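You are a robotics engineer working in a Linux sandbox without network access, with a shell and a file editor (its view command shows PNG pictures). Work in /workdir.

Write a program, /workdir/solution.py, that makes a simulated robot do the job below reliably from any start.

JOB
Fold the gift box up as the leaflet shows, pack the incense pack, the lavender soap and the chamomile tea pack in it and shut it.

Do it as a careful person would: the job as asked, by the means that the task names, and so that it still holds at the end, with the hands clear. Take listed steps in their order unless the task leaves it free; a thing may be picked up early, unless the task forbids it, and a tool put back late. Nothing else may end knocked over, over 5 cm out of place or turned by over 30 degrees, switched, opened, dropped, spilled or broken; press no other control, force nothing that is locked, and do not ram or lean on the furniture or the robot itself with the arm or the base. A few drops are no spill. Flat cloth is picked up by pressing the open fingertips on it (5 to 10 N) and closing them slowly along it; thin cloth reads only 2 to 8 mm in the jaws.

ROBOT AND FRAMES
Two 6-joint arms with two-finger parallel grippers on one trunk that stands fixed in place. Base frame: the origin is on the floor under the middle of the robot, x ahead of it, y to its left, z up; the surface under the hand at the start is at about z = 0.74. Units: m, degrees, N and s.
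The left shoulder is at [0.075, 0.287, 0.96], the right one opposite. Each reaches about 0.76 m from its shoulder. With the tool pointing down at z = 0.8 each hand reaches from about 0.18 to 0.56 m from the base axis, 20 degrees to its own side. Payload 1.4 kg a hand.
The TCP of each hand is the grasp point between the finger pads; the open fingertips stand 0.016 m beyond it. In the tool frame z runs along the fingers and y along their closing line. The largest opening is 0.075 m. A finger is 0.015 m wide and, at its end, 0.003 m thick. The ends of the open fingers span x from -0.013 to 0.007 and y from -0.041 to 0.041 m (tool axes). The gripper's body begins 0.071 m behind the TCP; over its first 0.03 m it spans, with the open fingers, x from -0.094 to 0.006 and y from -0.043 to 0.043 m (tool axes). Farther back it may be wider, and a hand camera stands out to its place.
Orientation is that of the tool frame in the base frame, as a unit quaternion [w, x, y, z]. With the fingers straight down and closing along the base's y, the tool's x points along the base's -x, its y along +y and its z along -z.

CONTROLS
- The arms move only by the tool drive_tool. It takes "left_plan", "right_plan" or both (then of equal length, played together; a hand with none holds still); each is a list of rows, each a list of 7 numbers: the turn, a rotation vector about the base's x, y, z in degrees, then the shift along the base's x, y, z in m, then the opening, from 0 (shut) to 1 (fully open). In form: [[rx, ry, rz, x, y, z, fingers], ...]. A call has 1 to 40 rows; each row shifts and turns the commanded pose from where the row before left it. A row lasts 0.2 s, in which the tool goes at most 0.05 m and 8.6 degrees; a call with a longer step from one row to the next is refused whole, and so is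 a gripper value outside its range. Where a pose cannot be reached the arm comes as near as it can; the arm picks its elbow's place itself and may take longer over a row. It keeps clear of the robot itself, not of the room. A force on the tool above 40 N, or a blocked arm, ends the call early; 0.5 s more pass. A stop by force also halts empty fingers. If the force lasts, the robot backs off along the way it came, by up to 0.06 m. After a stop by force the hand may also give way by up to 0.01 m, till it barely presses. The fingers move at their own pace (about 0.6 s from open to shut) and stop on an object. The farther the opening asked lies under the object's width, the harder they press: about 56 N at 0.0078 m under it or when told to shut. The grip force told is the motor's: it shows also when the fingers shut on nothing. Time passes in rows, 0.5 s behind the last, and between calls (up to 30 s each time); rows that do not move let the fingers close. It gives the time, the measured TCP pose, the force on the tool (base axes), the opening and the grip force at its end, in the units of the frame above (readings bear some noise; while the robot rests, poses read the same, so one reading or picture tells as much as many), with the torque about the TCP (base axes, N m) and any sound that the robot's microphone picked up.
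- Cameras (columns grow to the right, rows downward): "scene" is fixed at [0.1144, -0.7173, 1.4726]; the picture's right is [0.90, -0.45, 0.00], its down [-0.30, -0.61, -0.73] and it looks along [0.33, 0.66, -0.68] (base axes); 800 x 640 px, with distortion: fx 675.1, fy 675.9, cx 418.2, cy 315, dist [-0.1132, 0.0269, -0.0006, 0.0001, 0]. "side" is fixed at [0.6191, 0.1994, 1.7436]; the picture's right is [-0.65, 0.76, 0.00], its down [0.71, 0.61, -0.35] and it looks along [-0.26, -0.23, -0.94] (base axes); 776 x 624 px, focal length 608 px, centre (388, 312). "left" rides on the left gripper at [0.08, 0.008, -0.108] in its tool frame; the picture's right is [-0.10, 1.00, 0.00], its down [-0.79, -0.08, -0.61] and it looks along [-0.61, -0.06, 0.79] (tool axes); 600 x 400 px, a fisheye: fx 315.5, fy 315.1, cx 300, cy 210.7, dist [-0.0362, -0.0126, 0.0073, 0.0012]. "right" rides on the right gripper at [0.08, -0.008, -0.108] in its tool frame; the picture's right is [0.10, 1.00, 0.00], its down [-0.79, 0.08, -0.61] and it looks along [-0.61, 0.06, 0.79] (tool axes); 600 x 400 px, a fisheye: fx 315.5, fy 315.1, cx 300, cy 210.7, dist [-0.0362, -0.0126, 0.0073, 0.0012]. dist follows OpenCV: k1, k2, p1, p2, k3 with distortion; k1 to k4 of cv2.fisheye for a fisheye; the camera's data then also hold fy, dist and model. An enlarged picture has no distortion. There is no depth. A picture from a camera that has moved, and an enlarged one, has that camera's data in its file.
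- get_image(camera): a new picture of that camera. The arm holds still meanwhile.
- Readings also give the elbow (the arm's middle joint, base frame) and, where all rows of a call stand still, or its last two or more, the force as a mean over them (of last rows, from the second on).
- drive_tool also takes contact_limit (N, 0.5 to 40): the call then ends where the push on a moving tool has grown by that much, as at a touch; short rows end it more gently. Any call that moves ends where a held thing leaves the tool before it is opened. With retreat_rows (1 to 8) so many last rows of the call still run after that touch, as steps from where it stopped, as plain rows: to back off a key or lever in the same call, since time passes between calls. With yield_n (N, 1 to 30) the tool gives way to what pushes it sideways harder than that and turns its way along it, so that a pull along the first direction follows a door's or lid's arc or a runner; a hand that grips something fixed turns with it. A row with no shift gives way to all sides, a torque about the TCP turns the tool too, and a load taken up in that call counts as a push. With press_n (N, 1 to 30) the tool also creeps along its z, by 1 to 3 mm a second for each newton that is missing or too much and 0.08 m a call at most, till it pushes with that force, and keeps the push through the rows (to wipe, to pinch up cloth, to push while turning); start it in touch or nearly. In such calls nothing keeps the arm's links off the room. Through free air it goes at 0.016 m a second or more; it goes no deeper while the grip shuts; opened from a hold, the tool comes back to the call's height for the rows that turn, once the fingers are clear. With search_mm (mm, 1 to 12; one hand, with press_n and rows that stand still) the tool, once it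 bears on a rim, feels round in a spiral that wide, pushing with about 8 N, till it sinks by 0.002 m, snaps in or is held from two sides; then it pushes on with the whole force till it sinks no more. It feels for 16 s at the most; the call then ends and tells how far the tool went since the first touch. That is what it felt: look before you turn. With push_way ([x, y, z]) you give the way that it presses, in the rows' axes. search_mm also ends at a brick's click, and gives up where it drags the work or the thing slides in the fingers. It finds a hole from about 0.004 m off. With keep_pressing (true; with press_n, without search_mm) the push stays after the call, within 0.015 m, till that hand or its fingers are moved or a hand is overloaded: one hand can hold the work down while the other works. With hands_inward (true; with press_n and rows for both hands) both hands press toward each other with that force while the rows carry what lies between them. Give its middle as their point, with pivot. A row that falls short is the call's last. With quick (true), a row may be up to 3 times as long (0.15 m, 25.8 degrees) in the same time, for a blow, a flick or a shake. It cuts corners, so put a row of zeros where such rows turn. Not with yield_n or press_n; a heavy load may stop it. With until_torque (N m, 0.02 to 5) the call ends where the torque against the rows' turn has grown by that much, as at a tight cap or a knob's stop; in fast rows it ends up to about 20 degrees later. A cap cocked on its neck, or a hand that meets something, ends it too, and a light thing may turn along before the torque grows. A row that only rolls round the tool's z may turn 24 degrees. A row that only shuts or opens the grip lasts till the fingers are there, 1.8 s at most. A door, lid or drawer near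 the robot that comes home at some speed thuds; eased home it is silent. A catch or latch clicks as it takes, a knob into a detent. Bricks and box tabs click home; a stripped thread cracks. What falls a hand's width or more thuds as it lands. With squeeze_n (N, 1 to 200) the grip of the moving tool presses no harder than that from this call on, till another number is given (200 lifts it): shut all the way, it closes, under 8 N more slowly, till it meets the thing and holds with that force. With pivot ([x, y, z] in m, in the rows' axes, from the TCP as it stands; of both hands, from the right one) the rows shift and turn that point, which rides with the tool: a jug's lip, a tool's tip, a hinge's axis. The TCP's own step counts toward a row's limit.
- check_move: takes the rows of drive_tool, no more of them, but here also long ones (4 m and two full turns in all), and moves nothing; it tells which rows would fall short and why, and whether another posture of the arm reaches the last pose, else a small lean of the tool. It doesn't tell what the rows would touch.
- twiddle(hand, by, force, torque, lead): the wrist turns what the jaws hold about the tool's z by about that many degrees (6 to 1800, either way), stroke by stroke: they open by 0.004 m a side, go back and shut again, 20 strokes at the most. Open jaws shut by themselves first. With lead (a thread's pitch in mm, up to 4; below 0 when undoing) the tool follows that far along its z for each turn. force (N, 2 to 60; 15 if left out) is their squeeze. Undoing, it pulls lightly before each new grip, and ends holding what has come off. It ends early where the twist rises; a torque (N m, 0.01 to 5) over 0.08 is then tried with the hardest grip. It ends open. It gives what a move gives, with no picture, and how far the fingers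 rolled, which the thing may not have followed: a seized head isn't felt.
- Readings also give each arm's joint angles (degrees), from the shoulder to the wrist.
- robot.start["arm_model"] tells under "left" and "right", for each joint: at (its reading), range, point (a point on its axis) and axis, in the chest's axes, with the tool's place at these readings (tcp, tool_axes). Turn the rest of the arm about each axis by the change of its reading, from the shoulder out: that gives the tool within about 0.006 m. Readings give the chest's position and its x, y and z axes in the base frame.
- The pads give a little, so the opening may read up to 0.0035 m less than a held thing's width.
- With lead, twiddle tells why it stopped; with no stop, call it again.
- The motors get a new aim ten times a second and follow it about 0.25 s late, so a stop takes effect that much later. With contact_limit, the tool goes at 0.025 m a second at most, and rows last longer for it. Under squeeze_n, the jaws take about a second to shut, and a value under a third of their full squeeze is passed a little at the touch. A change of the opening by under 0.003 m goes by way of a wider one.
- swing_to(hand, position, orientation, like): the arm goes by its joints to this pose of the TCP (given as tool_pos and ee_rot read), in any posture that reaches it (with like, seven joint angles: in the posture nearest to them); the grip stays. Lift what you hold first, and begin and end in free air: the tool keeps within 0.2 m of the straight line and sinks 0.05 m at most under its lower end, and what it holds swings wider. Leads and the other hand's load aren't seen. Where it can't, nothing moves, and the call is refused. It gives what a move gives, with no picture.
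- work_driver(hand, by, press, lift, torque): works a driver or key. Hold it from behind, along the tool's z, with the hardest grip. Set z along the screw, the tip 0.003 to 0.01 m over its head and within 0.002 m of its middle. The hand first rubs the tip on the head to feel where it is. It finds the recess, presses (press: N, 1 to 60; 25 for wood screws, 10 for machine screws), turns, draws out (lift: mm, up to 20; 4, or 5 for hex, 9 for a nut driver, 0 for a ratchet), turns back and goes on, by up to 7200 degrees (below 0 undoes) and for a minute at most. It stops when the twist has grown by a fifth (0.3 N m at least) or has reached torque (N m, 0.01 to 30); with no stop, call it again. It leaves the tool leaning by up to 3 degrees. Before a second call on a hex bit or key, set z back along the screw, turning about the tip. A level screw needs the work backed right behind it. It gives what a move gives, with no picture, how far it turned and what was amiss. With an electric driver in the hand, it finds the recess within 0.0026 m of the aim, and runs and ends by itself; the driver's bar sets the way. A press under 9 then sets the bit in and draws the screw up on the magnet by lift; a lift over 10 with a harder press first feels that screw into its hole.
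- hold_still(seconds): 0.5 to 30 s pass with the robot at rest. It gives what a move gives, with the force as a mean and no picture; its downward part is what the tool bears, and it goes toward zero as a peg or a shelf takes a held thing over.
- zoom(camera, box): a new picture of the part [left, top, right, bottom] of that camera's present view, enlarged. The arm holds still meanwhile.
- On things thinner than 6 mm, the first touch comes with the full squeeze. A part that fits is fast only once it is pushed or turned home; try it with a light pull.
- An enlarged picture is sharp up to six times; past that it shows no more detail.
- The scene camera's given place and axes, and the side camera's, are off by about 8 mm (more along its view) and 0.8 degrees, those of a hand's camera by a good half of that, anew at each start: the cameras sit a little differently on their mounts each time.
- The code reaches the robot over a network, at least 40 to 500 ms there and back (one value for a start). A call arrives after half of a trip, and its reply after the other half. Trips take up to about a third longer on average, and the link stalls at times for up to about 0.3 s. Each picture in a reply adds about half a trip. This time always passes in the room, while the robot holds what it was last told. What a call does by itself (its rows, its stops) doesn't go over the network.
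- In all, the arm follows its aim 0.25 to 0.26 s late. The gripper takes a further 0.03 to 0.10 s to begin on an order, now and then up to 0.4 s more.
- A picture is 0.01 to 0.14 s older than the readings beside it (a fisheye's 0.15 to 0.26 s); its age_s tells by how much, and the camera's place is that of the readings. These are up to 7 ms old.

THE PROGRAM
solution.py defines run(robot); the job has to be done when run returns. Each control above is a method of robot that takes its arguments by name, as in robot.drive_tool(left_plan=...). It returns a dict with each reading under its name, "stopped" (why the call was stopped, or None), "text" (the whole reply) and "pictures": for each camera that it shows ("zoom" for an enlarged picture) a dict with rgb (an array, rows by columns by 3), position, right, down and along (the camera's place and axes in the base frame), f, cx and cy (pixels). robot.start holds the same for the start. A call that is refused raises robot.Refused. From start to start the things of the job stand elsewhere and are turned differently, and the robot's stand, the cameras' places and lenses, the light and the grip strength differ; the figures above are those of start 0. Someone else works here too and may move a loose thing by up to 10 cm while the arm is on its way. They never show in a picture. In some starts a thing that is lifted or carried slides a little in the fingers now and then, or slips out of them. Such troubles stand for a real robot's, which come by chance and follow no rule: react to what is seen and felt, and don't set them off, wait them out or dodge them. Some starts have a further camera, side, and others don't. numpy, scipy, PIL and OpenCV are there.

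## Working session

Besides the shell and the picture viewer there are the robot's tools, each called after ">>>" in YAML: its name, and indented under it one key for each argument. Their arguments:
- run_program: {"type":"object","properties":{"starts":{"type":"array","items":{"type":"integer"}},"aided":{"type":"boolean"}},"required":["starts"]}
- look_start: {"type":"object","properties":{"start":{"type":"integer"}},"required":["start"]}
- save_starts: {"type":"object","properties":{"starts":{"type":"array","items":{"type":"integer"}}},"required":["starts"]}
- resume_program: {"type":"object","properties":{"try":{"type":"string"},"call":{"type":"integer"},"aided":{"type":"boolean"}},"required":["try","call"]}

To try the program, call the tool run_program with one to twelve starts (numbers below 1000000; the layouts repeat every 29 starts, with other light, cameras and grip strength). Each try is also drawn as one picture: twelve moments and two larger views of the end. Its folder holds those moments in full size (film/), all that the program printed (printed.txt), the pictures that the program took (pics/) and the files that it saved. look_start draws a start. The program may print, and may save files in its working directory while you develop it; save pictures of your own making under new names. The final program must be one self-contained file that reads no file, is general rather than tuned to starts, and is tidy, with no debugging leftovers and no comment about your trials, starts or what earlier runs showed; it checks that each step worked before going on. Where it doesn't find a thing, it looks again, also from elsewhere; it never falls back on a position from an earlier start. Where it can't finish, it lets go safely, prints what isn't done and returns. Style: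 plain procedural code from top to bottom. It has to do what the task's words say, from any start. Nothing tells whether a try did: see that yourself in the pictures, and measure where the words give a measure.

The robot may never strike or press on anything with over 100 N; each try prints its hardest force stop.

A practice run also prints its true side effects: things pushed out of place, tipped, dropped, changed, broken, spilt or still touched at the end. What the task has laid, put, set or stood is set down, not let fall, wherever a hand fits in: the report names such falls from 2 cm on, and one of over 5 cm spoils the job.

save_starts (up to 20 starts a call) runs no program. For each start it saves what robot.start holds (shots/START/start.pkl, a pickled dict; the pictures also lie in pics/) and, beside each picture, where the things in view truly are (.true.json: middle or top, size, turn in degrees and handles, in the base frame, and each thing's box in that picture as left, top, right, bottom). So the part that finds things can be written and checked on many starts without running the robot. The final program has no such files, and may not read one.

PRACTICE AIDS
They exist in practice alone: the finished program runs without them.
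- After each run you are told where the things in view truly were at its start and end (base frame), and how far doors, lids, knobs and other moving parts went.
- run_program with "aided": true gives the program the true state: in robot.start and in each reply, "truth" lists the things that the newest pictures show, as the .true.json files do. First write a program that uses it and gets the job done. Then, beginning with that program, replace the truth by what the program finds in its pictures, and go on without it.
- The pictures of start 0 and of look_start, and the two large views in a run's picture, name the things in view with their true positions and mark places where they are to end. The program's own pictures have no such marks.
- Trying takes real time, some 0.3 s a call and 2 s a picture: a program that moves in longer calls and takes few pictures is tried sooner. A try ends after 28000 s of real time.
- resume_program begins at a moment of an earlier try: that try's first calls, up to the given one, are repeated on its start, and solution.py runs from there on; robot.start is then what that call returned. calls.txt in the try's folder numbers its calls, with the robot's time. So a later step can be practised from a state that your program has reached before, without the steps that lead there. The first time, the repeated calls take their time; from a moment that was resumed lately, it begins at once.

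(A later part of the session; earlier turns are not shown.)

View /workdir/v/a.jpg

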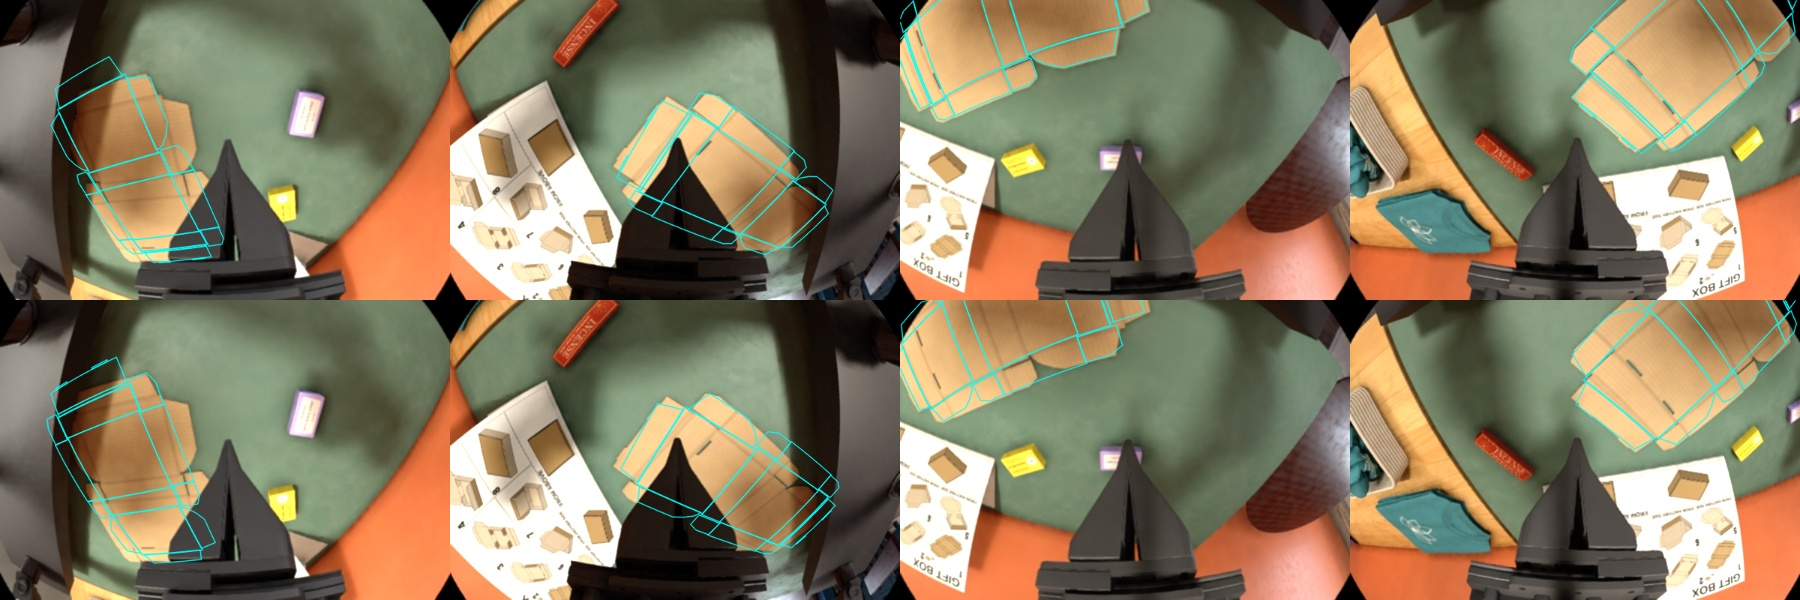

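```bash
cd /workdir && wc -l fin/*.py && cat build.sh && cat fin/1_model.py
```

```text
  162 fin/1_model.py
  312 fin/2_vision.py
  307 fin/3_motion.py
  634 fin/4_box.py
  270 fin/5_items.py
   56 fin/6_run.py
   43 fin/dev.py
 1784 total
#!/bin/bash
cd /workdir
if [ "$1" = final ]; then cat fin/[1-6]*.py | grep -v '#D$' > solution.py; else cat fin/[1-6]*.py fin/dev.py $1 > solution.py; fi
python3 -m py_compile solution.py
"""Folds the gift box up from its flat blank, packs the three things in it and shuts it.

Lengths are in mm, angles in degrees. The box frame has its origin on the table under the middle of the box's floor,
X across the box and away from the robot, Y toward the lid and Z up. The steps are written for a lid that lies to the
robot's left; where it lies to the right, all readings, pictures and orders are mirrored.
"""
import re
from collections import namedtuple
from contextlib import suppress
from itertools import product
from types import SimpleNamespace

import cv2
import numpy as np
from scipy.ndimage import maximum_filter1d
from scipy.optimize import least_squares, minimize
from scipy.spatial.transform import Rotation

TABLE = 740.0
CARD = 2.8
X, Y, Z = np.eye(3)
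SIDE = {'left': 1, 'right': -1}
ITEMS = {'incense pack': (130, 30, 20), 'lavender soap': (75, 46, 20), 'chamomile tea pack': (80, 50, 21)}

Pose = namedtuple('Pose', 'p R grip')

link = SimpleNamespace()
arms = {hand: SimpleNamespace() for hand in SIDE}
box = SimpleNamespace()
items = {}


class Mishap(Exception):
    """A step did not go as planned."""


def check(condition, complaint):
    if not condition:
        raise Mishap(complaint)


# ---------------------------------------------------------------- geometry

def turn(vector):
    """Rotation matrix of a rotation vector in degrees."""
    return cv2.Rodrigues(np.radians(np.array(vector, float)))[0]


def turn_of(R):
    return np.degrees(Rotation.from_matrix(R).as_rotvec())


def norm(v):
    return np.linalg.norm(v, axis=-1)


def unit(v):
    return v / (norm(v)[..., None] + 1e-9)


def heading(v):
    return np.degrees(np.arctan2(v[1], v[0]))


def both_halves(half):
    """An outline that is symmetric in X, from its half at X > 0."""
    return half + [(-x, y) for x, y in half[::-1]]


def blank_panels():
    """name: (parent, a point on the crease, the axis about which it folds up, its outline in the flat blank).
    The names that end in + lie at X > 0, those in - at X < 0."""
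    panels = {
        'floor': (None, (0, 0), Z, both_halves([(91.6, -81.5), (91.6, 81.5)])),
        'front': ('floor', (0, -81.5), -X, both_halves([(93, -131), (93, -81.5)])),
        'top': ('front', (0, -129.6), -X, both_halves([(89, -136.5), (89, -129.6)])),
        'inner': ('top', (0, -136.5), -X, both_halves([(86.3, -183.3), (89, -136.5)])),
        'back': ('floor', (0, 81.5), X, both_halves([(91.4, 81.5), (91.4, 130.8)])),
        'lid': ('back', (0, 129.6), X, both_halves([(88.2, 129.6), (88.2, 284)])),
        'flap': ('lid', (0, 282.5), X, both_halves([(82.5, 282.5), (71, 324)])),
    }
    for s in (1, -1):
        side = named('side', s)
        for name, parent, point, axis, outline in (
                ('side', 'floor', (91.6, 0), -s * Y, [(91.6, -79), (139.8, -79), (139.8, 79), (91.6, 79)]),
                ('ear', side, (0, -78.3), -X, [(95, -78.3), (95, -138.7), (128.2, -138.7), (138, -118), (138, -78.3)]),
                ('rear', side, (0, 78.3), X, [(95, 78.3), (138, 78.3), (138, 114.5), (128.1, 134.4), (95, 134.4)]),
                ('tab', 'inner', (0, 0), Z, [(33, -183.3), (33, -186.3), (68, -186.3), (68, -183.3)]),
                ('wing', 'lid', (87.2, 0), -s * Y, [(87.2, 136.5), (96, 138.4), (103.6, 143.2), (116.6, 159.4),
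                                                    (127.5, 180.5), (127.5, 262), (87.2, 277)])):
            panels[named(name, s)] = (parent, (s * point[0], point[1]), axis, [(s * x, y) for x, y in outline][::s])
    return panels


def named(kind, s):
    return kind + ('+' if s > 0 else '-')


PANELS = blank_panels()


def panel_frames(angles):
    """For each panel (R, t), which carry a point of the flat blank to its place in the box frame."""
    frames = {None: (np.eye(3), CARD / 2 * Z)}
    for name, (parent, point, axis, _) in PANELS.items():
        R, t = frames[parent]
        fold, point = turn(axis * angles.get(name, 0)), np.array([*point, 0.0])
        frames[name] = (R @ fold, t + R @ (point - fold @ point))
    return frames


def stacked_frames(angles):
    frames = panel_frames(angles)
    return np.array([frames[name][0] for name in PANELS]), np.array([frames[name][1] for name in PANELS])


def points_round(outline, spacing):
    """Points along a closed outline, with its corners."""
    corners = np.array(outline, float)
    return np.vstack([np.linspace(a, b, int(norm(b - a) / spacing) + 1, endpoint=False)
                      for a, b in zip(corners, np.roll(corners, -1, 0))])


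def cuboid(size, centre, yaw):
    rim = points_round(both_halves([(size[0] / 2, -size[1] / 2), (size[0] / 2, size[1] / 2)]), 45)
    return np.vstack([np.c_[rim, np.full(len(rim), z)] for z in (-size[2] / 2, size[2] / 2)]) @ turn(yaw * Z).T + centre


def shoulder(hand):
    return np.array([60.0, 300 * SIDE[hand], 960])


def joint_margin(hand, pose):
    """How far (degrees) the arm's tightest joint stays from its limit at this pose (base frame); below 0 out of reach."""
    wrist = pose.p - pose.R @ [44, 0, 166.3] - shoulder(hand)
    swing = turn(heading(wrist) * Z)
    along = swing.T @ pose.R[:, 2]
    pitch, lean = np.degrees([np.arctan2(-along[0], -along[2]), np.arcsin(along[1])])
    reach = swing.T @ wrist - 20 * X + turn(pitch * Y) @ (74 * Z)
    upper, fore = 264, np.hypot(245, 60)
    cosine = (reach @ reach - upper ** 2 - fore ** 2) / (2 * upper * fore)
    if cosine > 1:
        return upper + fore - norm(reach) - 12
    bend = np.arccos(max(cosine, -1))
    lift = np.degrees(np.arctan2(reach[0], reach[2]) - np.arctan2(fore * np.sin(bend), upper + fore * np.cos(bend)))
    elbow = np.degrees(bend - np.arctan2(245, 60))
    roll = heading((swing @ turn(pitch * Y) @ turn(lean * X)).T @ -pose.R[:, 0])
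    return min(88 - abs(lift), 85 - abs(elbow), 88 - abs(pitch - lift - elbow + 90), 88 - abs(lean), 118 - abs(roll),
               np.degrees(bend) - 12)


def hand_balls(pose):
    """The hand's bulk as balls round the camera, the motor, the fingers and their sliders: their centres and radii."""
    fingers = [(x, s * (y + pose.grip / 2), z, 14) for s in (1, -1) for x, y, z in ((-12, -5, -5), (-84, 10, -58), (-7, 10, -62))]
    balls = np.array([(82, 0, -120, 30), (-44, 0, -100, 45), *fingers])
    return pose.p + balls[:, :3] @ pose.R.T, balls[:, 3]


def at_ease(hand, pose, above=45):
    """Whether the arm reaches this pose (base frame) and so much room above it, clear of the robot's own stand."""
    centres, radii = hand_balls(pose)
    return (centres[:, 0] - radii).min() > 177 and min(joint_margin(hand, shifted(pose, up * Z)) for up in (0, above)) > 6
```

```bash
cd /workdir && cat fin/2_vision.py
```

```text
# ---------------------------------------------------------------- reading pictures

# log(red / green) and log(blue / green)
COLOURS = {'grey': (0.08, -0.06), 'cloth': (-0.12, -0.23), 'card': (0.32, -0.45), 'shade': (0.6, -0.85), 'dark wood': (0.6, -0.05),
           'incense pack': (0.95, -0.5), 'lavender soap': (0.18, 0.2), 'chamomile tea pack': (0.25, -1.2)}


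def project(view, P):
    """Pixels of points given in the fisheye camera's own axes."""
    r = np.hypot(P[..., 0], P[..., 1]) + 1e-9
    t = np.arctan2(r, P[..., 2])
    k = np.polyval([*view.dist[::-1], 1], np.minimum(t * t, 2)) * t / r
    return k[..., None] * P[..., :2] * view.focal + view.centre


def pixels(view, P):
    """Pixels of points in the base frame."""
    return project(view, (P - view.eye) @ view.axes)


def sample(image, uv):
    uv = uv.astype(np.float32)
    return cv2.remap(image, uv[..., 0], uv[..., 1], cv2.INTER_LINEAR, borderMode=cv2.BORDER_REPLICATE)


def cover(shape, outlines):
    """A mask of the convex hulls of these sets of pixels."""
    mask = np.zeros(shape[:2], np.uint8)
    for uv in outlines:
        cv2.fillConvexPoly(mask, cv2.convexHull((16 * uv).astype(np.int32)), 1, shift=4)
    return mask


def own_hand(view, mount, width):
    """The pixels that the camera's own hand hides."""
    finger = ([(6.5, 0, 16), (-5.5, 0, 16), (6.5, 3, 16), (6.5, 7, -11), (-34, 0, -11), (-34, 7, -11)],
              [(6.5, 0, -11), (6.5, 7, -11), (-34, 0, -11), (-58, 0, -33), (6.5, 16, -33), (6.5, 0, -33)],
              [(6.5, 0, -33), (6.5, 16, -33), (-58, 0, -33), (-98, 0, -45), (6.5, 26, -58), (-98, 26, -58), (6.5, 0, -76)])
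    parts = [np.array(part) * [1, s, 1] + s * width / 2 * Y for part in finger for s in (1, -1)]
    parts.append(np.array([(x, y, z) for x in (6, -94) for y in (-62, -30, 0, 30, 62) for z in (-60, -90)]))
    mask = cover(view.rgb.shape, [project(view, (part - mount[0]) @ mount[1]) for part in parts])
    mask[[0, -1]] = mask[:, [0, -1]] = 1
    return cv2.dilate(mask, np.ones((9, 9), np.uint8))


def chroma(rgb):
    return np.log((rgb[..., ::2] + 4) / (rgb[..., 1:2] + 4))


def colour_cast(rgb):
    """How far the cloth in this picture lies off its usual colour, as far as a cast can explain it."""
    cloth = chroma(rgb)[(norm(chroma(rgb) - COLOURS['cloth']) < 0.17) & (rgb[..., 1] > 40)]
    return np.clip(np.median(cloth, 0) - COLOURS['cloth'], -0.1, 0.1) if len(cloth) > 10000 else np.zeros(2)


def sort_colours(view):
    """For each colour a mask of the pixels that are nearest to it. The soap's white label counts as soap."""
    rgb = cv2.GaussianBlur(view.rgb, (0, 0), 0.7)
    nearest = norm(chroma(rgb)[..., None, :] - np.array(list(COLOURS.values()))).argmin(-1).astype(np.uint8)
    nearest[rgb.max(2) < 22] = 0
    kinds = list(COLOURS)
    soap = kinds.index('lavender soap')
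    nearest[(nearest == soap) & (rgb[..., 2] < 55)] = 0
    nearest[(nearest == kinds.index('shade')) & (rgb[..., 0] < 130)] = kinds.index('card')
    nearest[view.hidden > 0] = 0
    rims = cv2.morphologyEx(np.uint8(nearest == soap), cv2.MORPH_CLOSE, np.ones((3, 3), np.uint8))
    for rim in cv2.findContours(rims, cv2.RETR_EXTERNAL, cv2.CHAIN_APPROX_SIMPLE)[0]:
        cv2.fillConvexPoly(nearest, cv2.convexHull(rim), soap)
    return {name: np.float32((nearest == k) & (view.hidden == 0)) for k, name in enumerate(kinds)}


def climb(score, start, steps):
    """The local maximum of the score, and its place."""
    simplex = np.vstack([np.zeros(len(steps)), np.eye(len(steps))])
    result = minimize(lambda x: -score(start + x * steps), simplex[0], method='Nelder-Mead',
                      options=dict(initial_simplex=simplex, xatol=0.04, fatol=np.inf))
    return -result.fun, start + result.x * steps


def calibrate_mount(view, mount, width):
    """The camera's true place and axes on the tool, from where the open fingertips show against card."""
    corners = np.array([(-20, 0, 2.6), (-5.5, 0, 16), (6.5, 0, 16), (6.5, 2.3, 16), (6.5, 6.0, -5)])
    rim = np.vstack([np.linspace(a, b, n, endpoint=False) for a, b, n in zip(corners, corners[1:], (14, 12, 4, 24))])
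    place, axes = mount
    tint = view.rgb[..., 0] - view.rgb[..., 2]
    steps = np.arange(-20, 20.1, 0.25)
    shifts = np.stack(np.meshgrid(steps, steps), -1).reshape(-1, 1, 2)
    tips, seen = [], []
    for s in (1, -1):
        P = rim * [1, s, 1] + s * (width / 2 + 0.7) * Y
        uv = project(view, (P - place) @ axes)
        out = unit(np.gradient(uv, axis=0))[:, ::-1] * [s, -s]
        contrast = (sample(tint, uv + shifts + out) - sample(tint, uv + shifts - out)).mean(1)
        link.note('contrast', contrast.max().round(1), shifts[contrast.argmax(), 0])  #D
        check(contrast.max() > 10, 'a fingertip does not show against the card')
        tips.append(P[22:34].mean(0))
        seen.append(project(view, (tips[-1] - place) @ axes) + shifts[contrast.argmax(), 0])

    def misfit(x):
        return np.r_[(project(view, (tips - place - x[:3]) @ turn(x[3:]) @ axes) - seen).ravel() / 0.3, x[:3] / 4, x[3:] / 0.3]
    x = least_squares(misfit, np.zeros(6)).x
    return place + x[:3], turn(-x[3:]) @ axes


# ---------------------------------------------------------------- the box in a picture: roughly, by its silhouette

RIMS = [points_round(outline, 50) for _, _, _, outline in PANELS.values()]
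RIM_PANEL = np.repeat(np.arange(len(RIMS)), [len(rim) for rim in RIMS])


def panel_rims(angles, rims=RIMS):
    return [rim @ R[:, :2].T + t for rim, R, t in zip(rims, *stacked_frames(angles))]


def silhouette(view, rims, origin, axes):
    """The box's mask in the picture, at a quarter of its size."""
    P = (np.vstack(rims) @ axes.T + origin - view.eye) @ view.axes
    uv, ahead = project(view, P) / 4 - 0.375, P[:, 2] > -20
    return cover(view.evidence.shape, [uv[part] for part in (RIM_PANEL == np.arange(len(rims))[:, None]) & ahead if part.any()])


def card_evidence(view):
    masks = view.colours
    evidence = masks['card'] - masks['cloth'] - 0.3 * (masks['grey'] + masks['incense pack'])
    return cv2.resize(evidence, None, fx=0.25, fy=0.25, interpolation=cv2.INTER_AREA)


def overlap(views, rims, origin, axes):
    return sum((view.evidence * silhouette(view, rims, origin, axes)).sum() for view in views)


def likely_places(views, angles, origin, axes, xs, ys, twists):
    """The two places at which the box covers most card, out of these shifts and twists from the given place."""
    rims = panel_rims(angles)
    places = [(origin + [x, y, 0], axes @ turn(twist * Z)) for x, y, twist in product(xs, ys, twists)]
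    return sorted(places, key=lambda place: -overlap(views, rims, *place))[:2]


def fit_silhouette(views, origin, axes, angles, free, slack):
    """Moves the box, and the creases in `free` (name: expected error), till it covers most card and least cloth.
    slack: the expected error of its place and of its turn. Gives the score and the new origin, axes and angles."""
    sigma = np.array([slack[0], slack[0], slack[1], *free.values()], float)

    def state(x):
        return (origin + [x[0], x[1], 0], axes @ turn(x[2] * Z),
                {**angles, **{name: angles.get(name, 0) + change for name, change in zip(free, x[3:])}})

    def score(x):
        o, B, a = state(x)
        return overlap(views, panel_rims(a), o, B) - 6 * (x / sigma) @ (x / sigma)
    best, x = climb(score, np.zeros(len(sigma)), sigma)
    return (best, *state(x))


# ---------------------------------------------------------------- the box in a picture: finely, by its edges

def panel_edges():
    """Points along the panels' edges: their panel, whether they lie on a crease, their place, direction and outward normal."""
    outlines = [np.float32(panel[3]) for panel in PANELS.values()]
    rows = []
    for k, outline in enumerate(outlines):
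        for a, b in zip(outline, np.roll(outline, -1, 0)):
            along = unit(b - a)
            out = along[::-1] * [1, -1]
            count = max(1, int(norm(b - a) / 6))
            for point in a + (np.arange(count)[:, None] + 0.5) / count * (b - a):
                crease = any(cv2.pointPolygonTest(other, tuple(point + 0.5 * out), False) > 0 for other in outlines)
                rows.append([k, crease, *point, 0, *along, 0, *out, 0])
    rows = np.array(rows)
    return rows[:, 0].astype(int), rows[:, 1] > 0, rows[:, 2:5], rows[:, 5:8], rows[:, 8:11]


EDGE_PANEL, EDGE_CREASE, EDGE_POINT, EDGE_ALONG, EDGE_OUT = panel_edges()


def carried(R, P):
    return np.einsum('nij,nj->ni', R, P)


def panels_on_rays(Rs, ts, eye, P):
    """Whether another panel lies in front of each edge point P, and whether one lies behind it, seen from the eye."""
    before, behind = np.zeros((2, len(P)), bool)
    for k, (R, t, panel) in enumerate(zip(Rs, ts, PANELS.values())):
        a, b = (eye - t) @ R, (P - t) @ R
        corners = np.array(panel[3])
        sides = np.roll(corners, -1, 0) - corners
        for level in (-CARD / 2, CARD / 2):
            f = (a[2] - level) / (a[2] - b[:, 2] + 1e-9)
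            d = (a + f[:, None] * (b - a))[:, None, :2] - corners
            hit = (sides[:, 0] * d[..., 1] - sides[:, 1] * d[..., 0] >= 0).all(1) & (EDGE_PANEL != k) & (f > 0)
            before |= hit & (f < 1)
            behind |= hit & (f >= 1)
    return before, behind


def visible_edges(view, eye, axes, angles):
    """The edge points in view: their panel, place in the flat blank, pixel, outward direction, and if card lies behind.
    A crease counts only where it is part of the box's silhouette."""
    Rs, ts = stacked_frames(angles)
    R, t = Rs[EDGE_PANEL], ts[EDGE_PANEL]
    sight = carried(R.transpose(0, 2, 1), eye - t) - EDGE_POINT
    flat = EDGE_POINT + np.where(EDGE_CREASE, -1, np.sign(sight[:, 2]))[:, None] * Z * CARD / 2
    P = carried(R, flat) + t
    away = unit(np.cross(EDGE_ALONG, sight))
    away = carried(R, away * np.sign((away * EDGE_OUT).sum(1))[:, None])
    uv = project(view, (P - eye) @ axes)
    out = unit(project(view, (P + carried(R, EDGE_ALONG) - eye) @ axes) - uv)[:, ::-1] * [1, -1]
    out *= np.sign(((project(view, (P + away - eye) @ axes) - uv) * out).sum(1))[:, None]
    hidden = panels_on_rays(Rs, ts, eye, P - 0.7 * away)[0]
    crowded = np.logical_or(*panels_on_rays(Rs, ts, eye, P + 1.2 * away))
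    keep = ~np.where(EDGE_CREASE, crowded, hidden) & ((P - eye) @ axes[:, 2] > 20) & (uv > 4).all(1) & (uv < np.array(view.rgb.shape[1::-1]) - 5).all(1)
    return EDGE_PANEL[keep], flat[keep], uv[keep], out[keep], crowded[keep]


def find_edges(view, uv, out, reach):
    """How far along `out` the picture shows card ending, and how plainly."""
    steps = np.arange(-reach - 3, reach + 3.1, 0.5)
    line = uv[:, None] + steps[:, None] * out[:, None]
    red, green, _ = np.moveaxis(sample(view.rgb, line), 2, 0)
    brown = (red - green) / (red + green + 25) / 0.13
    dark = 0.6 - red[:, 9:-3] / (red[:, :-12] + 1)
    plain = np.clip(np.minimum(brown[:, :-12] - 0.2, np.maximum(-brown[:, 12:] - 0.1, dark)) * 4, 0, 1)
    slope = ((red - green)[:, 5:-7] - (red - green)[:, 7:-5]) / (red[:, :-12] + 20)
    score = slope * plain * (sample(view.hidden, line)[:, 6:-6] == 0) * np.exp(-0.5 * (steps[6:-6] / reach) ** 2)
    k = np.clip(score.argmax(1), 1, score.shape[1] - 2)
    a, b, c = (slope[np.arange(len(k)), k + j] for j in (-1, 0, 1))
    fine = np.clip((a - c) / (2 * (a - 2 * b + c) - 1e-9), -1, 1)
    return steps[6:-6][k] + fine / 2, np.clip(score.max(1) / 0.04, 0, 1)


def fit_edges(view, origin, axes, angles, free, slack, start):
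    """Fits the camera's pose in the box frame, and the creases in `free`, to the card's edges in the picture, beginning
    at `start` (origin, axes, angles). Gives the number of edge points that agree, the camera's place and axes, the angles."""
    eye, pivot = axes.T @ (view.eye - origin), axes.T @ (view.tool - origin)
    sigma = np.array([slack[0], slack[0], 3, 2, 2, slack[1], *free.values()], float)
    x = np.r_[start[1].T @ (view.tool - start[0]) - pivot, turn_of(start[1].T @ axes),
              [start[2].get(name, 0) - angles.get(name, 0) for name in free]]

    def state(x):
        R = turn(x[3:6])
        return (R @ (eye - pivot) + pivot + x[:3], R @ axes.T @ view.axes,
                {**angles, **{name: angles.get(name, 0) + change for name, change in zip(free, x[6:])}})

    def misfit(x):
        e, A, a = state(x)
        Rs, ts = stacked_frames(a)
        return (project(view, (carried(Rs[panel], flat) + ts[panel] - e) @ A) * out).sum(1) - goal
    for reach in (16, 10, 5, 3):
        panel, flat, uv, out, crowded = visible_edges(view, *state(x))
        if len(panel) < 10:
            return (0, *state(x))
        offset, weight = find_edges(view, uv, out, reach)
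        weight *= ~crowded | (reach < 6)
        goal = (uv * out).sum(1) + offset
        J = np.array([misfit(x + d) - misfit(x - d) for d in np.eye(len(x)) * 0.05]).T / 0.1
        for scale in np.geomspace(reach, max(reach / 8, 0.5), 6):
            r = misfit(x)
            w = weight / (1 + (r / scale) ** 2) ** 2 / (2 + scale ** 2)
            x = x - np.linalg.solve(J.T @ (J * w[:, None]) + np.diag(sigma ** -2), J.T @ (w * r) + x / sigma ** 2)
    return (int(((weight > 0.5) & (abs(misfit(x)) < 1.2)).sum()), *state(x))


def fit_box(view, places, guesses, free, slack):
    """The best fit from these places and guesses of the angles: the agreeing edge points, the camera's place and axes
    in the box frame, the angles, and the share of the box's silhouette that the picture shows to be cloth."""
    starts = [(places[0], guesses[0], (*places[0], guesses[0]))]
    starts += [(place, guess, fit_silhouette([view], *place, guess, free, slack)[1:]) for place, guess in product(places, guesses)]
    fits = []
    for place, guess, start in starts:
        count, eye, A, angles = fit_edges(view, *place, guess, free, slack, start)
        B = view.axes @ A.T
        inside = view.evidence[silhouette(view, panel_rims(angles), view.eye - B @ eye, B) > 0]
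        bare = (inside < -0.9).sum() / max((abs(inside) > 0.9).sum(), 1)
        fits.append((count + inside.sum() / 15, SimpleNamespace(count=count, eye=eye, axes=A, angles=angles, bare=bare)))
    return max(fits, key=lambda fit: fit[0])[1]


# ---------------------------------------------------------------- the things to pack in a picture

def fit_item(view, name, centre, yaw, give):
    """Fits the thing's silhouette to its colour; its height may change by about `give`."""
    masks, size = view.colours, np.array(ITEMS[name])
    evidence = masks[name] - masks['cloth'] - 0.6 * masks['card']

    def outline(x, size):
        return cover(evidence.shape, [pixels(view, cuboid(size, x[:3], x[3]))])

    def score(x):
        return float(np.vdot(evidence, outline(x, size))) / area - 0.004 * ((x[2] - centre[2]) / give) ** 2
    area = max(outline(np.r_[centre, yaw], size).sum(), 1)
    x = climb(score, np.r_[centre, yaw], np.array([12, 12, give, 25]))[1]
    inside = outline(x, size) > 0
    ring = (outline(x, size + [40, 40, 10]) > 0) & ~inside
    free = (masks['cloth'] + masks['card'] - 4 * masks[name])[ring].sum() / max(ring.sum(), 1)
    quality = max(evidence[inside].sum(), 0) / max(inside.sum(), 300) * max(free, 0) ** 2
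    return SimpleNamespace(centre=x[:3], yaw=x[3], quality=quality)


def spot_item(view, name, give=0.1):
    """The likeliest place of the thing in this picture, or None."""
    blobs = cv2.morphologyEx(view.colours[name].astype(np.uint8), cv2.MORPH_CLOSE, np.ones((7, 7), np.uint8))
    _, _, stats, middles = cv2.connectedComponentsWithStats(blobs)
    grid = np.mgrid[130:800:5, -750:750:5, TABLE + 10:TABLE + 11].reshape(3, -1).T
    uv = pixels(view, grid)
    fits = []
    for k in np.argsort(-stats[1:, 4])[:6] + 1:
        miss = norm(uv - middles[k])
        if stats[k, 4] > 40 and miss.min() < 10:
            fits += [fit_item(view, name, grid[miss.argmin()], yaw, give) for yaw in (0, 60, 120)]
    return max((fit for fit in fits if fit.quality > 0.08), key=lambda fit: fit.quality, default=None)
```

```bash
cd /workdir && cat fin/3_motion.py
```

```text
# ---------------------------------------------------------------- talking to the robot

HIGH = TABLE + 245
ANYWHERE = (20, 6)


def real(hand):
    """The robot's own name for this hand."""
    return hand if link.mirror > 0 else {'left': 'right', 'right': 'left'}[hand]


def reflection():
    return np.diag([1.0, link.mirror, 1.0])


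def reading(reply, hand):
    w, x, y, z = reply[real(hand) + '_ee_rot']
    M = reflection()
    return Pose(M @ reply[real(hand) + '_tool_pos'] * 1000, M @ Rotation.from_quat([x, y, z, w]).as_matrix() @ M,
                reply[real(hand) + '_grip_width'] * 1000)


def take_stock(mirror):
    """Sets the arms' state up from the latest readings, plain (1) or mirrored (-1). A hand truly lies off its reading
    by a shift and a turn: `bias` is their usual size, `error` what the latest look showed."""
    link.mirror = mirror
    for hand, arm in arms.items():
        arm.read = arm.command = reading(link.reply, hand)
        arm.error = arm.bias = (np.zeros(3), np.eye(3))
        arm.cast = None
        tool, camera = reading(link.robot.start, hand), link.robot.start['pictures'][real(hand)]
        axes = reflection() @ np.array([camera['right'], camera['down'], camera['along']]).T * [mirror, 1, 1]
        arm.mount = (tool.R.T @ (reflection() @ camera['position'] * 1000 - tool.p),
                     tool.R.T @ Rotation.from_matrix(axes).as_matrix())


def ask(control, **arguments):
    """Calls one of the robot's controls, and counts the clicks that it hears."""
    try:
        reply = getattr(link.robot, control)(**arguments)
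    except link.robot.Refused as refusal:
        raise Mishap(f'the robot refused a call ({refusal})')
    link.clicks += sum(line.count('click') for line in reply['text'].split('\n') if line.startswith('heard'))
    dev_called(reply)  #D
    return reply


def call(control, **arguments):
    link.reply = ask(control, **arguments)
    for hand, arm in arms.items():
        arm.read = reading(link.reply, hand)
    return link.reply


def wait(seconds):
    call('hold_still', seconds=float(seconds))


def picture(hand):
    """A new picture of this hand's camera once the arm is at rest, with its colours sorted and its place as well as it
    is known."""
    arm = arms[hand]
    for _ in range(5):
        before = arm.read.p
        wait(0.5)
        if norm(arm.read.p - before) < 3:
            break
    camera = ask('get_image', camera=real(hand))['pictures'][real(hand)]
    rgb = cv2.GaussianBlur(camera['rgb'][:, ::link.mirror].astype(np.float32), (0, 0), 0.7)
    if arm.cast is None:
        arm.cast = colour_cast(rgb)
    p, R = arm.read.p + arm.error[0], arm.error[1] @ arm.read.R
    view = SimpleNamespace(rgb=rgb * np.exp([-arm.cast[0], 0, -arm.cast[1]]).astype(np.float32), dist=camera['dist'],
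                           focal=np.array([camera['f'], camera['fy']]), tool=p, eye=p + R @ arm.mount[0], axes=R @ arm.mount[1],
                           centre=np.array([camera['cx'] if link.mirror > 0 else rgb.shape[1] - 1 - camera['cx'], camera['cy']]))
    view.hidden = own_hand(view, arm.mount, arm.read.grip)
    view.colours = sort_colours(view)
    view.evidence = card_evidence(view)
    dev_view(hand, view)  #D
    return view


# ---------------------------------------------------------------- poses

def aim(yaw, pitch=0, roll=0):
    """Tool axes with the fingers down and the camera's side toward `yaw`. The fingers then swing toward the camera's
    side by `pitch`, and along their closing line by `roll`."""
    return turn(yaw * Z) @ np.diag([1.0, -1, -1]) @ turn(pitch * Y) @ turn(-roll * X)


def tip_at(point, R, grip=0, finger=0):
    """The pose that puts the end of one finger's pad (1 or -1), or the middle between both (0), at this point."""
    return Pose(np.array(point, float) - R @ [0, finger * grip / 2, 16], R, grip)


def tip_of(pose):
    return pose.p + 16 * pose.R[:, 2]


def shifted(pose, shift, grip=None):
    return Pose(pose.p + shift, pose.R, pose.grip if grip is None else grip)


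def backed(pose, distance):
    return shifted(pose, -distance * pose.R[:, 2])


def swung(pose, point, vector):
    R = turn(vector)
    return Pose(point + R @ (pose.p - point), R @ pose.R, pose.grip)


def to_box(pose):
    return Pose(box.axes.T @ (pose.p - box.origin), box.axes.T @ pose.R, pose.grip)


def to_base(pose):
    return Pose(box.origin + box.axes @ pose.p, box.axes @ pose.R, pose.grip)


def corrected(hand, pose):
    """A pose in the arm's own terms, as it truly lies in the box frame."""
    shift, R = arms[hand].error
    return to_box(Pose(pose.p + shift, R @ pose.R, pose.grip))


def measured(hand):
    return corrected(hand, arms[hand].read)


def commanded(hand):
    return corrected(hand, arms[hand].command)


def sink(hand, point, force):
    """How far the command must lie below this point of the box frame for the soft arm to press on it with that force."""
    return force * norm((box.origin + box.axes @ point - shoulder(hand))[:2]) ** 2 / 1.05e5


# ---------------------------------------------------------------- moving

def between(a, b, speed=30, spin=7):
    shift, vector = b.p - a.p, turn_of(b.R @ a.R.T)
    count = int(max(1, np.ceil(norm(shift) / speed - 1e-6), np.ceil(norm(vector) / spin - 1e-6)))
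    return [Pose(a.p + shift * f, turn(vector * f) @ a.R, a.grip + (b.grip - a.grip) * f if b.grip else 0)
            for f in np.arange(1, count + 1) / count]


def row(a, b):
    M = reflection()
    return [*map(float, M @ turn_of(b.R @ a.R.T) * link.mirror), *map(float, M @ (b.p - a.p) / 1000), float(min(b.grip / 75, 1))]


def drive(paths, jolts=0, **options):
    """Plays the hands' paths, one pose a row. A call that breaks off harmlessly is taken up again, and so many
    stops by force as `jolts` allows."""
    breaks = 0
    while any(paths.values()):
        count = min(40, max(map(len, paths.values())))
        plans = {}
        for hand, path in paths.items():
            path += [path[-1] if path else arms[hand].command] * (count - len(path))
            plans[real(hand) + '_plan'] = [row(a, b) for a, b in zip([arms[hand].command] + path, path[:count])]
        reply = call('drive_tool', **plans, **options)
        stop = reply['stopped'] or ''
        short = [hand for hand in paths if re.search(f'^{real(hand)}.*reach', reply['text'], re.MULTILINE)]
        stopped_row = re.search(r'row (\d+)', stop)
        done = min(int(stopped_row[1]), count) if stopped_row else count
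        for hand, arm in arms.items():
            if hand in paths:
                arm.command, paths[hand] = paths[hand][done - 1], paths[hand][done:]
            if stop or hand in short:
                goal, arm.command = arm.command, arm.read._replace(grip=arm.command.grip)
                if hand in paths and (stop or paths[hand] or norm(goal.p - arm.read.p) > (15 if breaks else 6)):
                    paths[hand] = between(arm.command, goal) + paths[hand] + [(paths[hand] or [goal])[-1]]
        breaks += bool(stop or short)
        jolts -= bool(stop) and 'left the tool' not in stop
        check(jolts >= 0, 'the arm met something')
        check(breaks < 4, 'the arm cannot follow its path')


def move(speed=30, spin=7, linger=1, **ways):
    """Takes each hand that is named through its poses, which are given in the box frame."""
    paths = {}
    for hand, poses in ways.items():
        path, (shift, R) = [arms[hand].command], arms[hand].error
        for pose in map(to_base, poses):
            path += between(path[-1], Pose(pose.p - shift, R.T @ pose.R, pose.grip), speed, spin)
        paths[hand] = path[1:] + path[-1:] * linger
    drive(paths)


def go(hand, *poses, **pace):
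    move(**{hand: poses}, **pace)


def nudge(hand, shift, **pace):
    go(hand, shifted(commanded(hand), shift), **pace)


def jaws(hand, opening, squeeze=200):
    """Opens or shuts the fingers, and gives the width at which they stand."""
    drive({hand: [arms[hand].command._replace(grip=opening)] * (3 if opening else 5)}, jolts=2, squeeze_n=squeeze)
    dev_state('jaws', hand)  #D
    return arms[hand].read.grip


def settle(hand, pose, near, rounds=3):
    """Corrects the command until the soft arm has truly come to this pose."""
    for _ in range(rounds):
        now, command = measured(hand), commanded(hand)
        shift, R = pose.p - now.p, pose.R @ now.R.T
        if norm(shift) < near and norm(turn_of(R)) < 1:
            return
        go(hand, Pose(command.p + shift, R @ command.R, pose.grip))


def within_reach(hand, pose):
    """This pose (base frame), moved toward or away from the shoulder, or else also set upright, as far as the arm needs it."""
    out = (pose.p - shoulder(hand)) * [1, 1, 0]
    steps = sorted((step for step in range(-400, 200, 10) if norm(out) + step > 220), key=abs)
    poses = (Pose(pose.p + step * unit(out), R, pose.grip) for R in (pose.R, aim(heading(pose.R[:, 0]), -10)) for step in steps)
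    return next((near for near in poses if joint_margin(hand, near) > 8), pose)


def travel(hand, goal):
    """To a pose (box frame) over the top of everything; the wrist turns by way of its middle position."""
    arms[hand].error = arms[hand].bias
    start, end = (within_reach(hand, pose._replace(p=np.r_[pose.p[:2], max(pose.p[2], HIGH)]))
                  for pose in (arms[hand].command, to_base(goal)))
    middle = (start.p + end.p) / 2
    middle = within_reach(hand, Pose(middle, aim(heading(shoulder(hand) - middle)), goal.grip))
    go(hand, *map(to_box, (start, middle, end)), goal, spin=8)


def rest_pose(hand):
    return to_box(Pose(np.array([290.0, 330 * SIDE[hand], HIGH]), aim(180), 75))


def let_go():
    """Opens the fingers, draws them off whatever they touch and takes both hands up out of the way."""
    for hand, arm in arms.items():
        arm.error = arm.bias
        if arm.command.grip < 30 and arm.read.grip > 1:
            jaws(hand, min(arm.read.grip + 16, 75))
    for hand in sorted(SIDE, key=lambda hand: -arms[hand].read.p[2]):
        if arms[hand].read.p[2] < HIGH - 20:
            with suppress(Mishap):
                go(hand, backed(measured(hand)._replace(grip=arms[hand].command.grip), 60), speed=15)
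        travel(hand, rest_pose(hand))


# ---------------------------------------------------------------- keeping track of the box

def look(hand, free=None, slack=(8, 3), moved=False, guesses=(), least=20):
    """Measures the box, and the creases in `free`, with this hand's camera. What differs from the expected is put down
    to the arm's error or, if the box may have `moved`, to the box. `guesses` are other states it may be in.
    `slack` is the expected error of its place and turn; at `least` so many points of its edges must agree."""
    arm = arms[hand]
    view, places = picture(hand), [(box.origin, box.axes)]
    if slack == ANYWHERE:
        places += likely_places([view], box.angles, *places[0], range(-100, 101, 25), range(-100, 101, 25), range(-24, 25, 12))
    fit = fit_box(view, places, [box.angles] + [{**box.angles, **guess} for guess in guesses], free or {}, slack)
    dev_fit(hand, fit, free, slack, guesses)  #D
    check(fit.count >= least and fit.bare < 0.3, 'the box is not as it was thought to be')
    box.angles = fit.angles
    R = fit.axes @ arm.mount[1].T
    p = fit.eye - R @ arm.mount[0]
    if moved:
        box.axes = turn(turn_of(arm.bias[1] @ arm.read.R @ R.T)[2] * Z)
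        box.origin = np.r_[(arm.read.p - box.axes @ p)[:2], TABLE]
    arm.error = (box.origin + box.axes @ p - arm.read.p, box.axes @ R @ arm.read.R.T)


def other_angles(name, angles):
    """After a mishap, a crease may stand at any of these angles."""
    return [{name: angle} for angle in angles] if link.attempt else []


def survey():
    """Four pictures of the table from high up, from other places at each attempt."""
    views, aside = [], (0, 40, -40, 70)[link.attempt % 4]
    for arm in arms.values():
        arm.error = arm.bias
    for x, y, outward, pitch in ((360, 290, -60, 8), (320, 240, 25, 0)):
        move(**{hand: [to_box(Pose(np.array([x, s * (y + aside), HIGH]), aim(180 + s * outward, pitch), 0))]
                for hand, s in SIDE.items()}, spin=8, linger=3)
        views += [picture(hand) for hand in SIDE]
    move(**{hand: [rest_pose(hand)] for hand in SIDE})
    return views


def find_box(views, yaws, spread, guesses=({},)):
    """Searches the whole table for the box, turned by one of these angles give or take `spread`, in one of these states."""
    free = {'back': 12, 'lid': 8} if box.angles.get('back', 0) > 10 else {}
    fits = []
    for yaw, guess in product(yaws, guesses):
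        angles = {**box.angles, **guess}
        for place in likely_places(views, angles, TABLE * Z, turn(yaw * Z), range(220, 550, 40), range(-280, 281, 40),
                                   range(-spread, spread + 1, 15)):
            state = fit_silhouette(views, *place, angles, free, (30, 10))[1:]
            fits.append((sum(fit_silhouette([view], *state, {}, (25, 5))[0] for view in views), state))
    score, (box.origin, box.axes, box.angles) = max(fits, key=lambda fit: fit[0])
    link.note('find_box', [round(fit[0]) for fit in fits], dev_box())  #D
    check(score > 600, 'the box is not to be seen')
```

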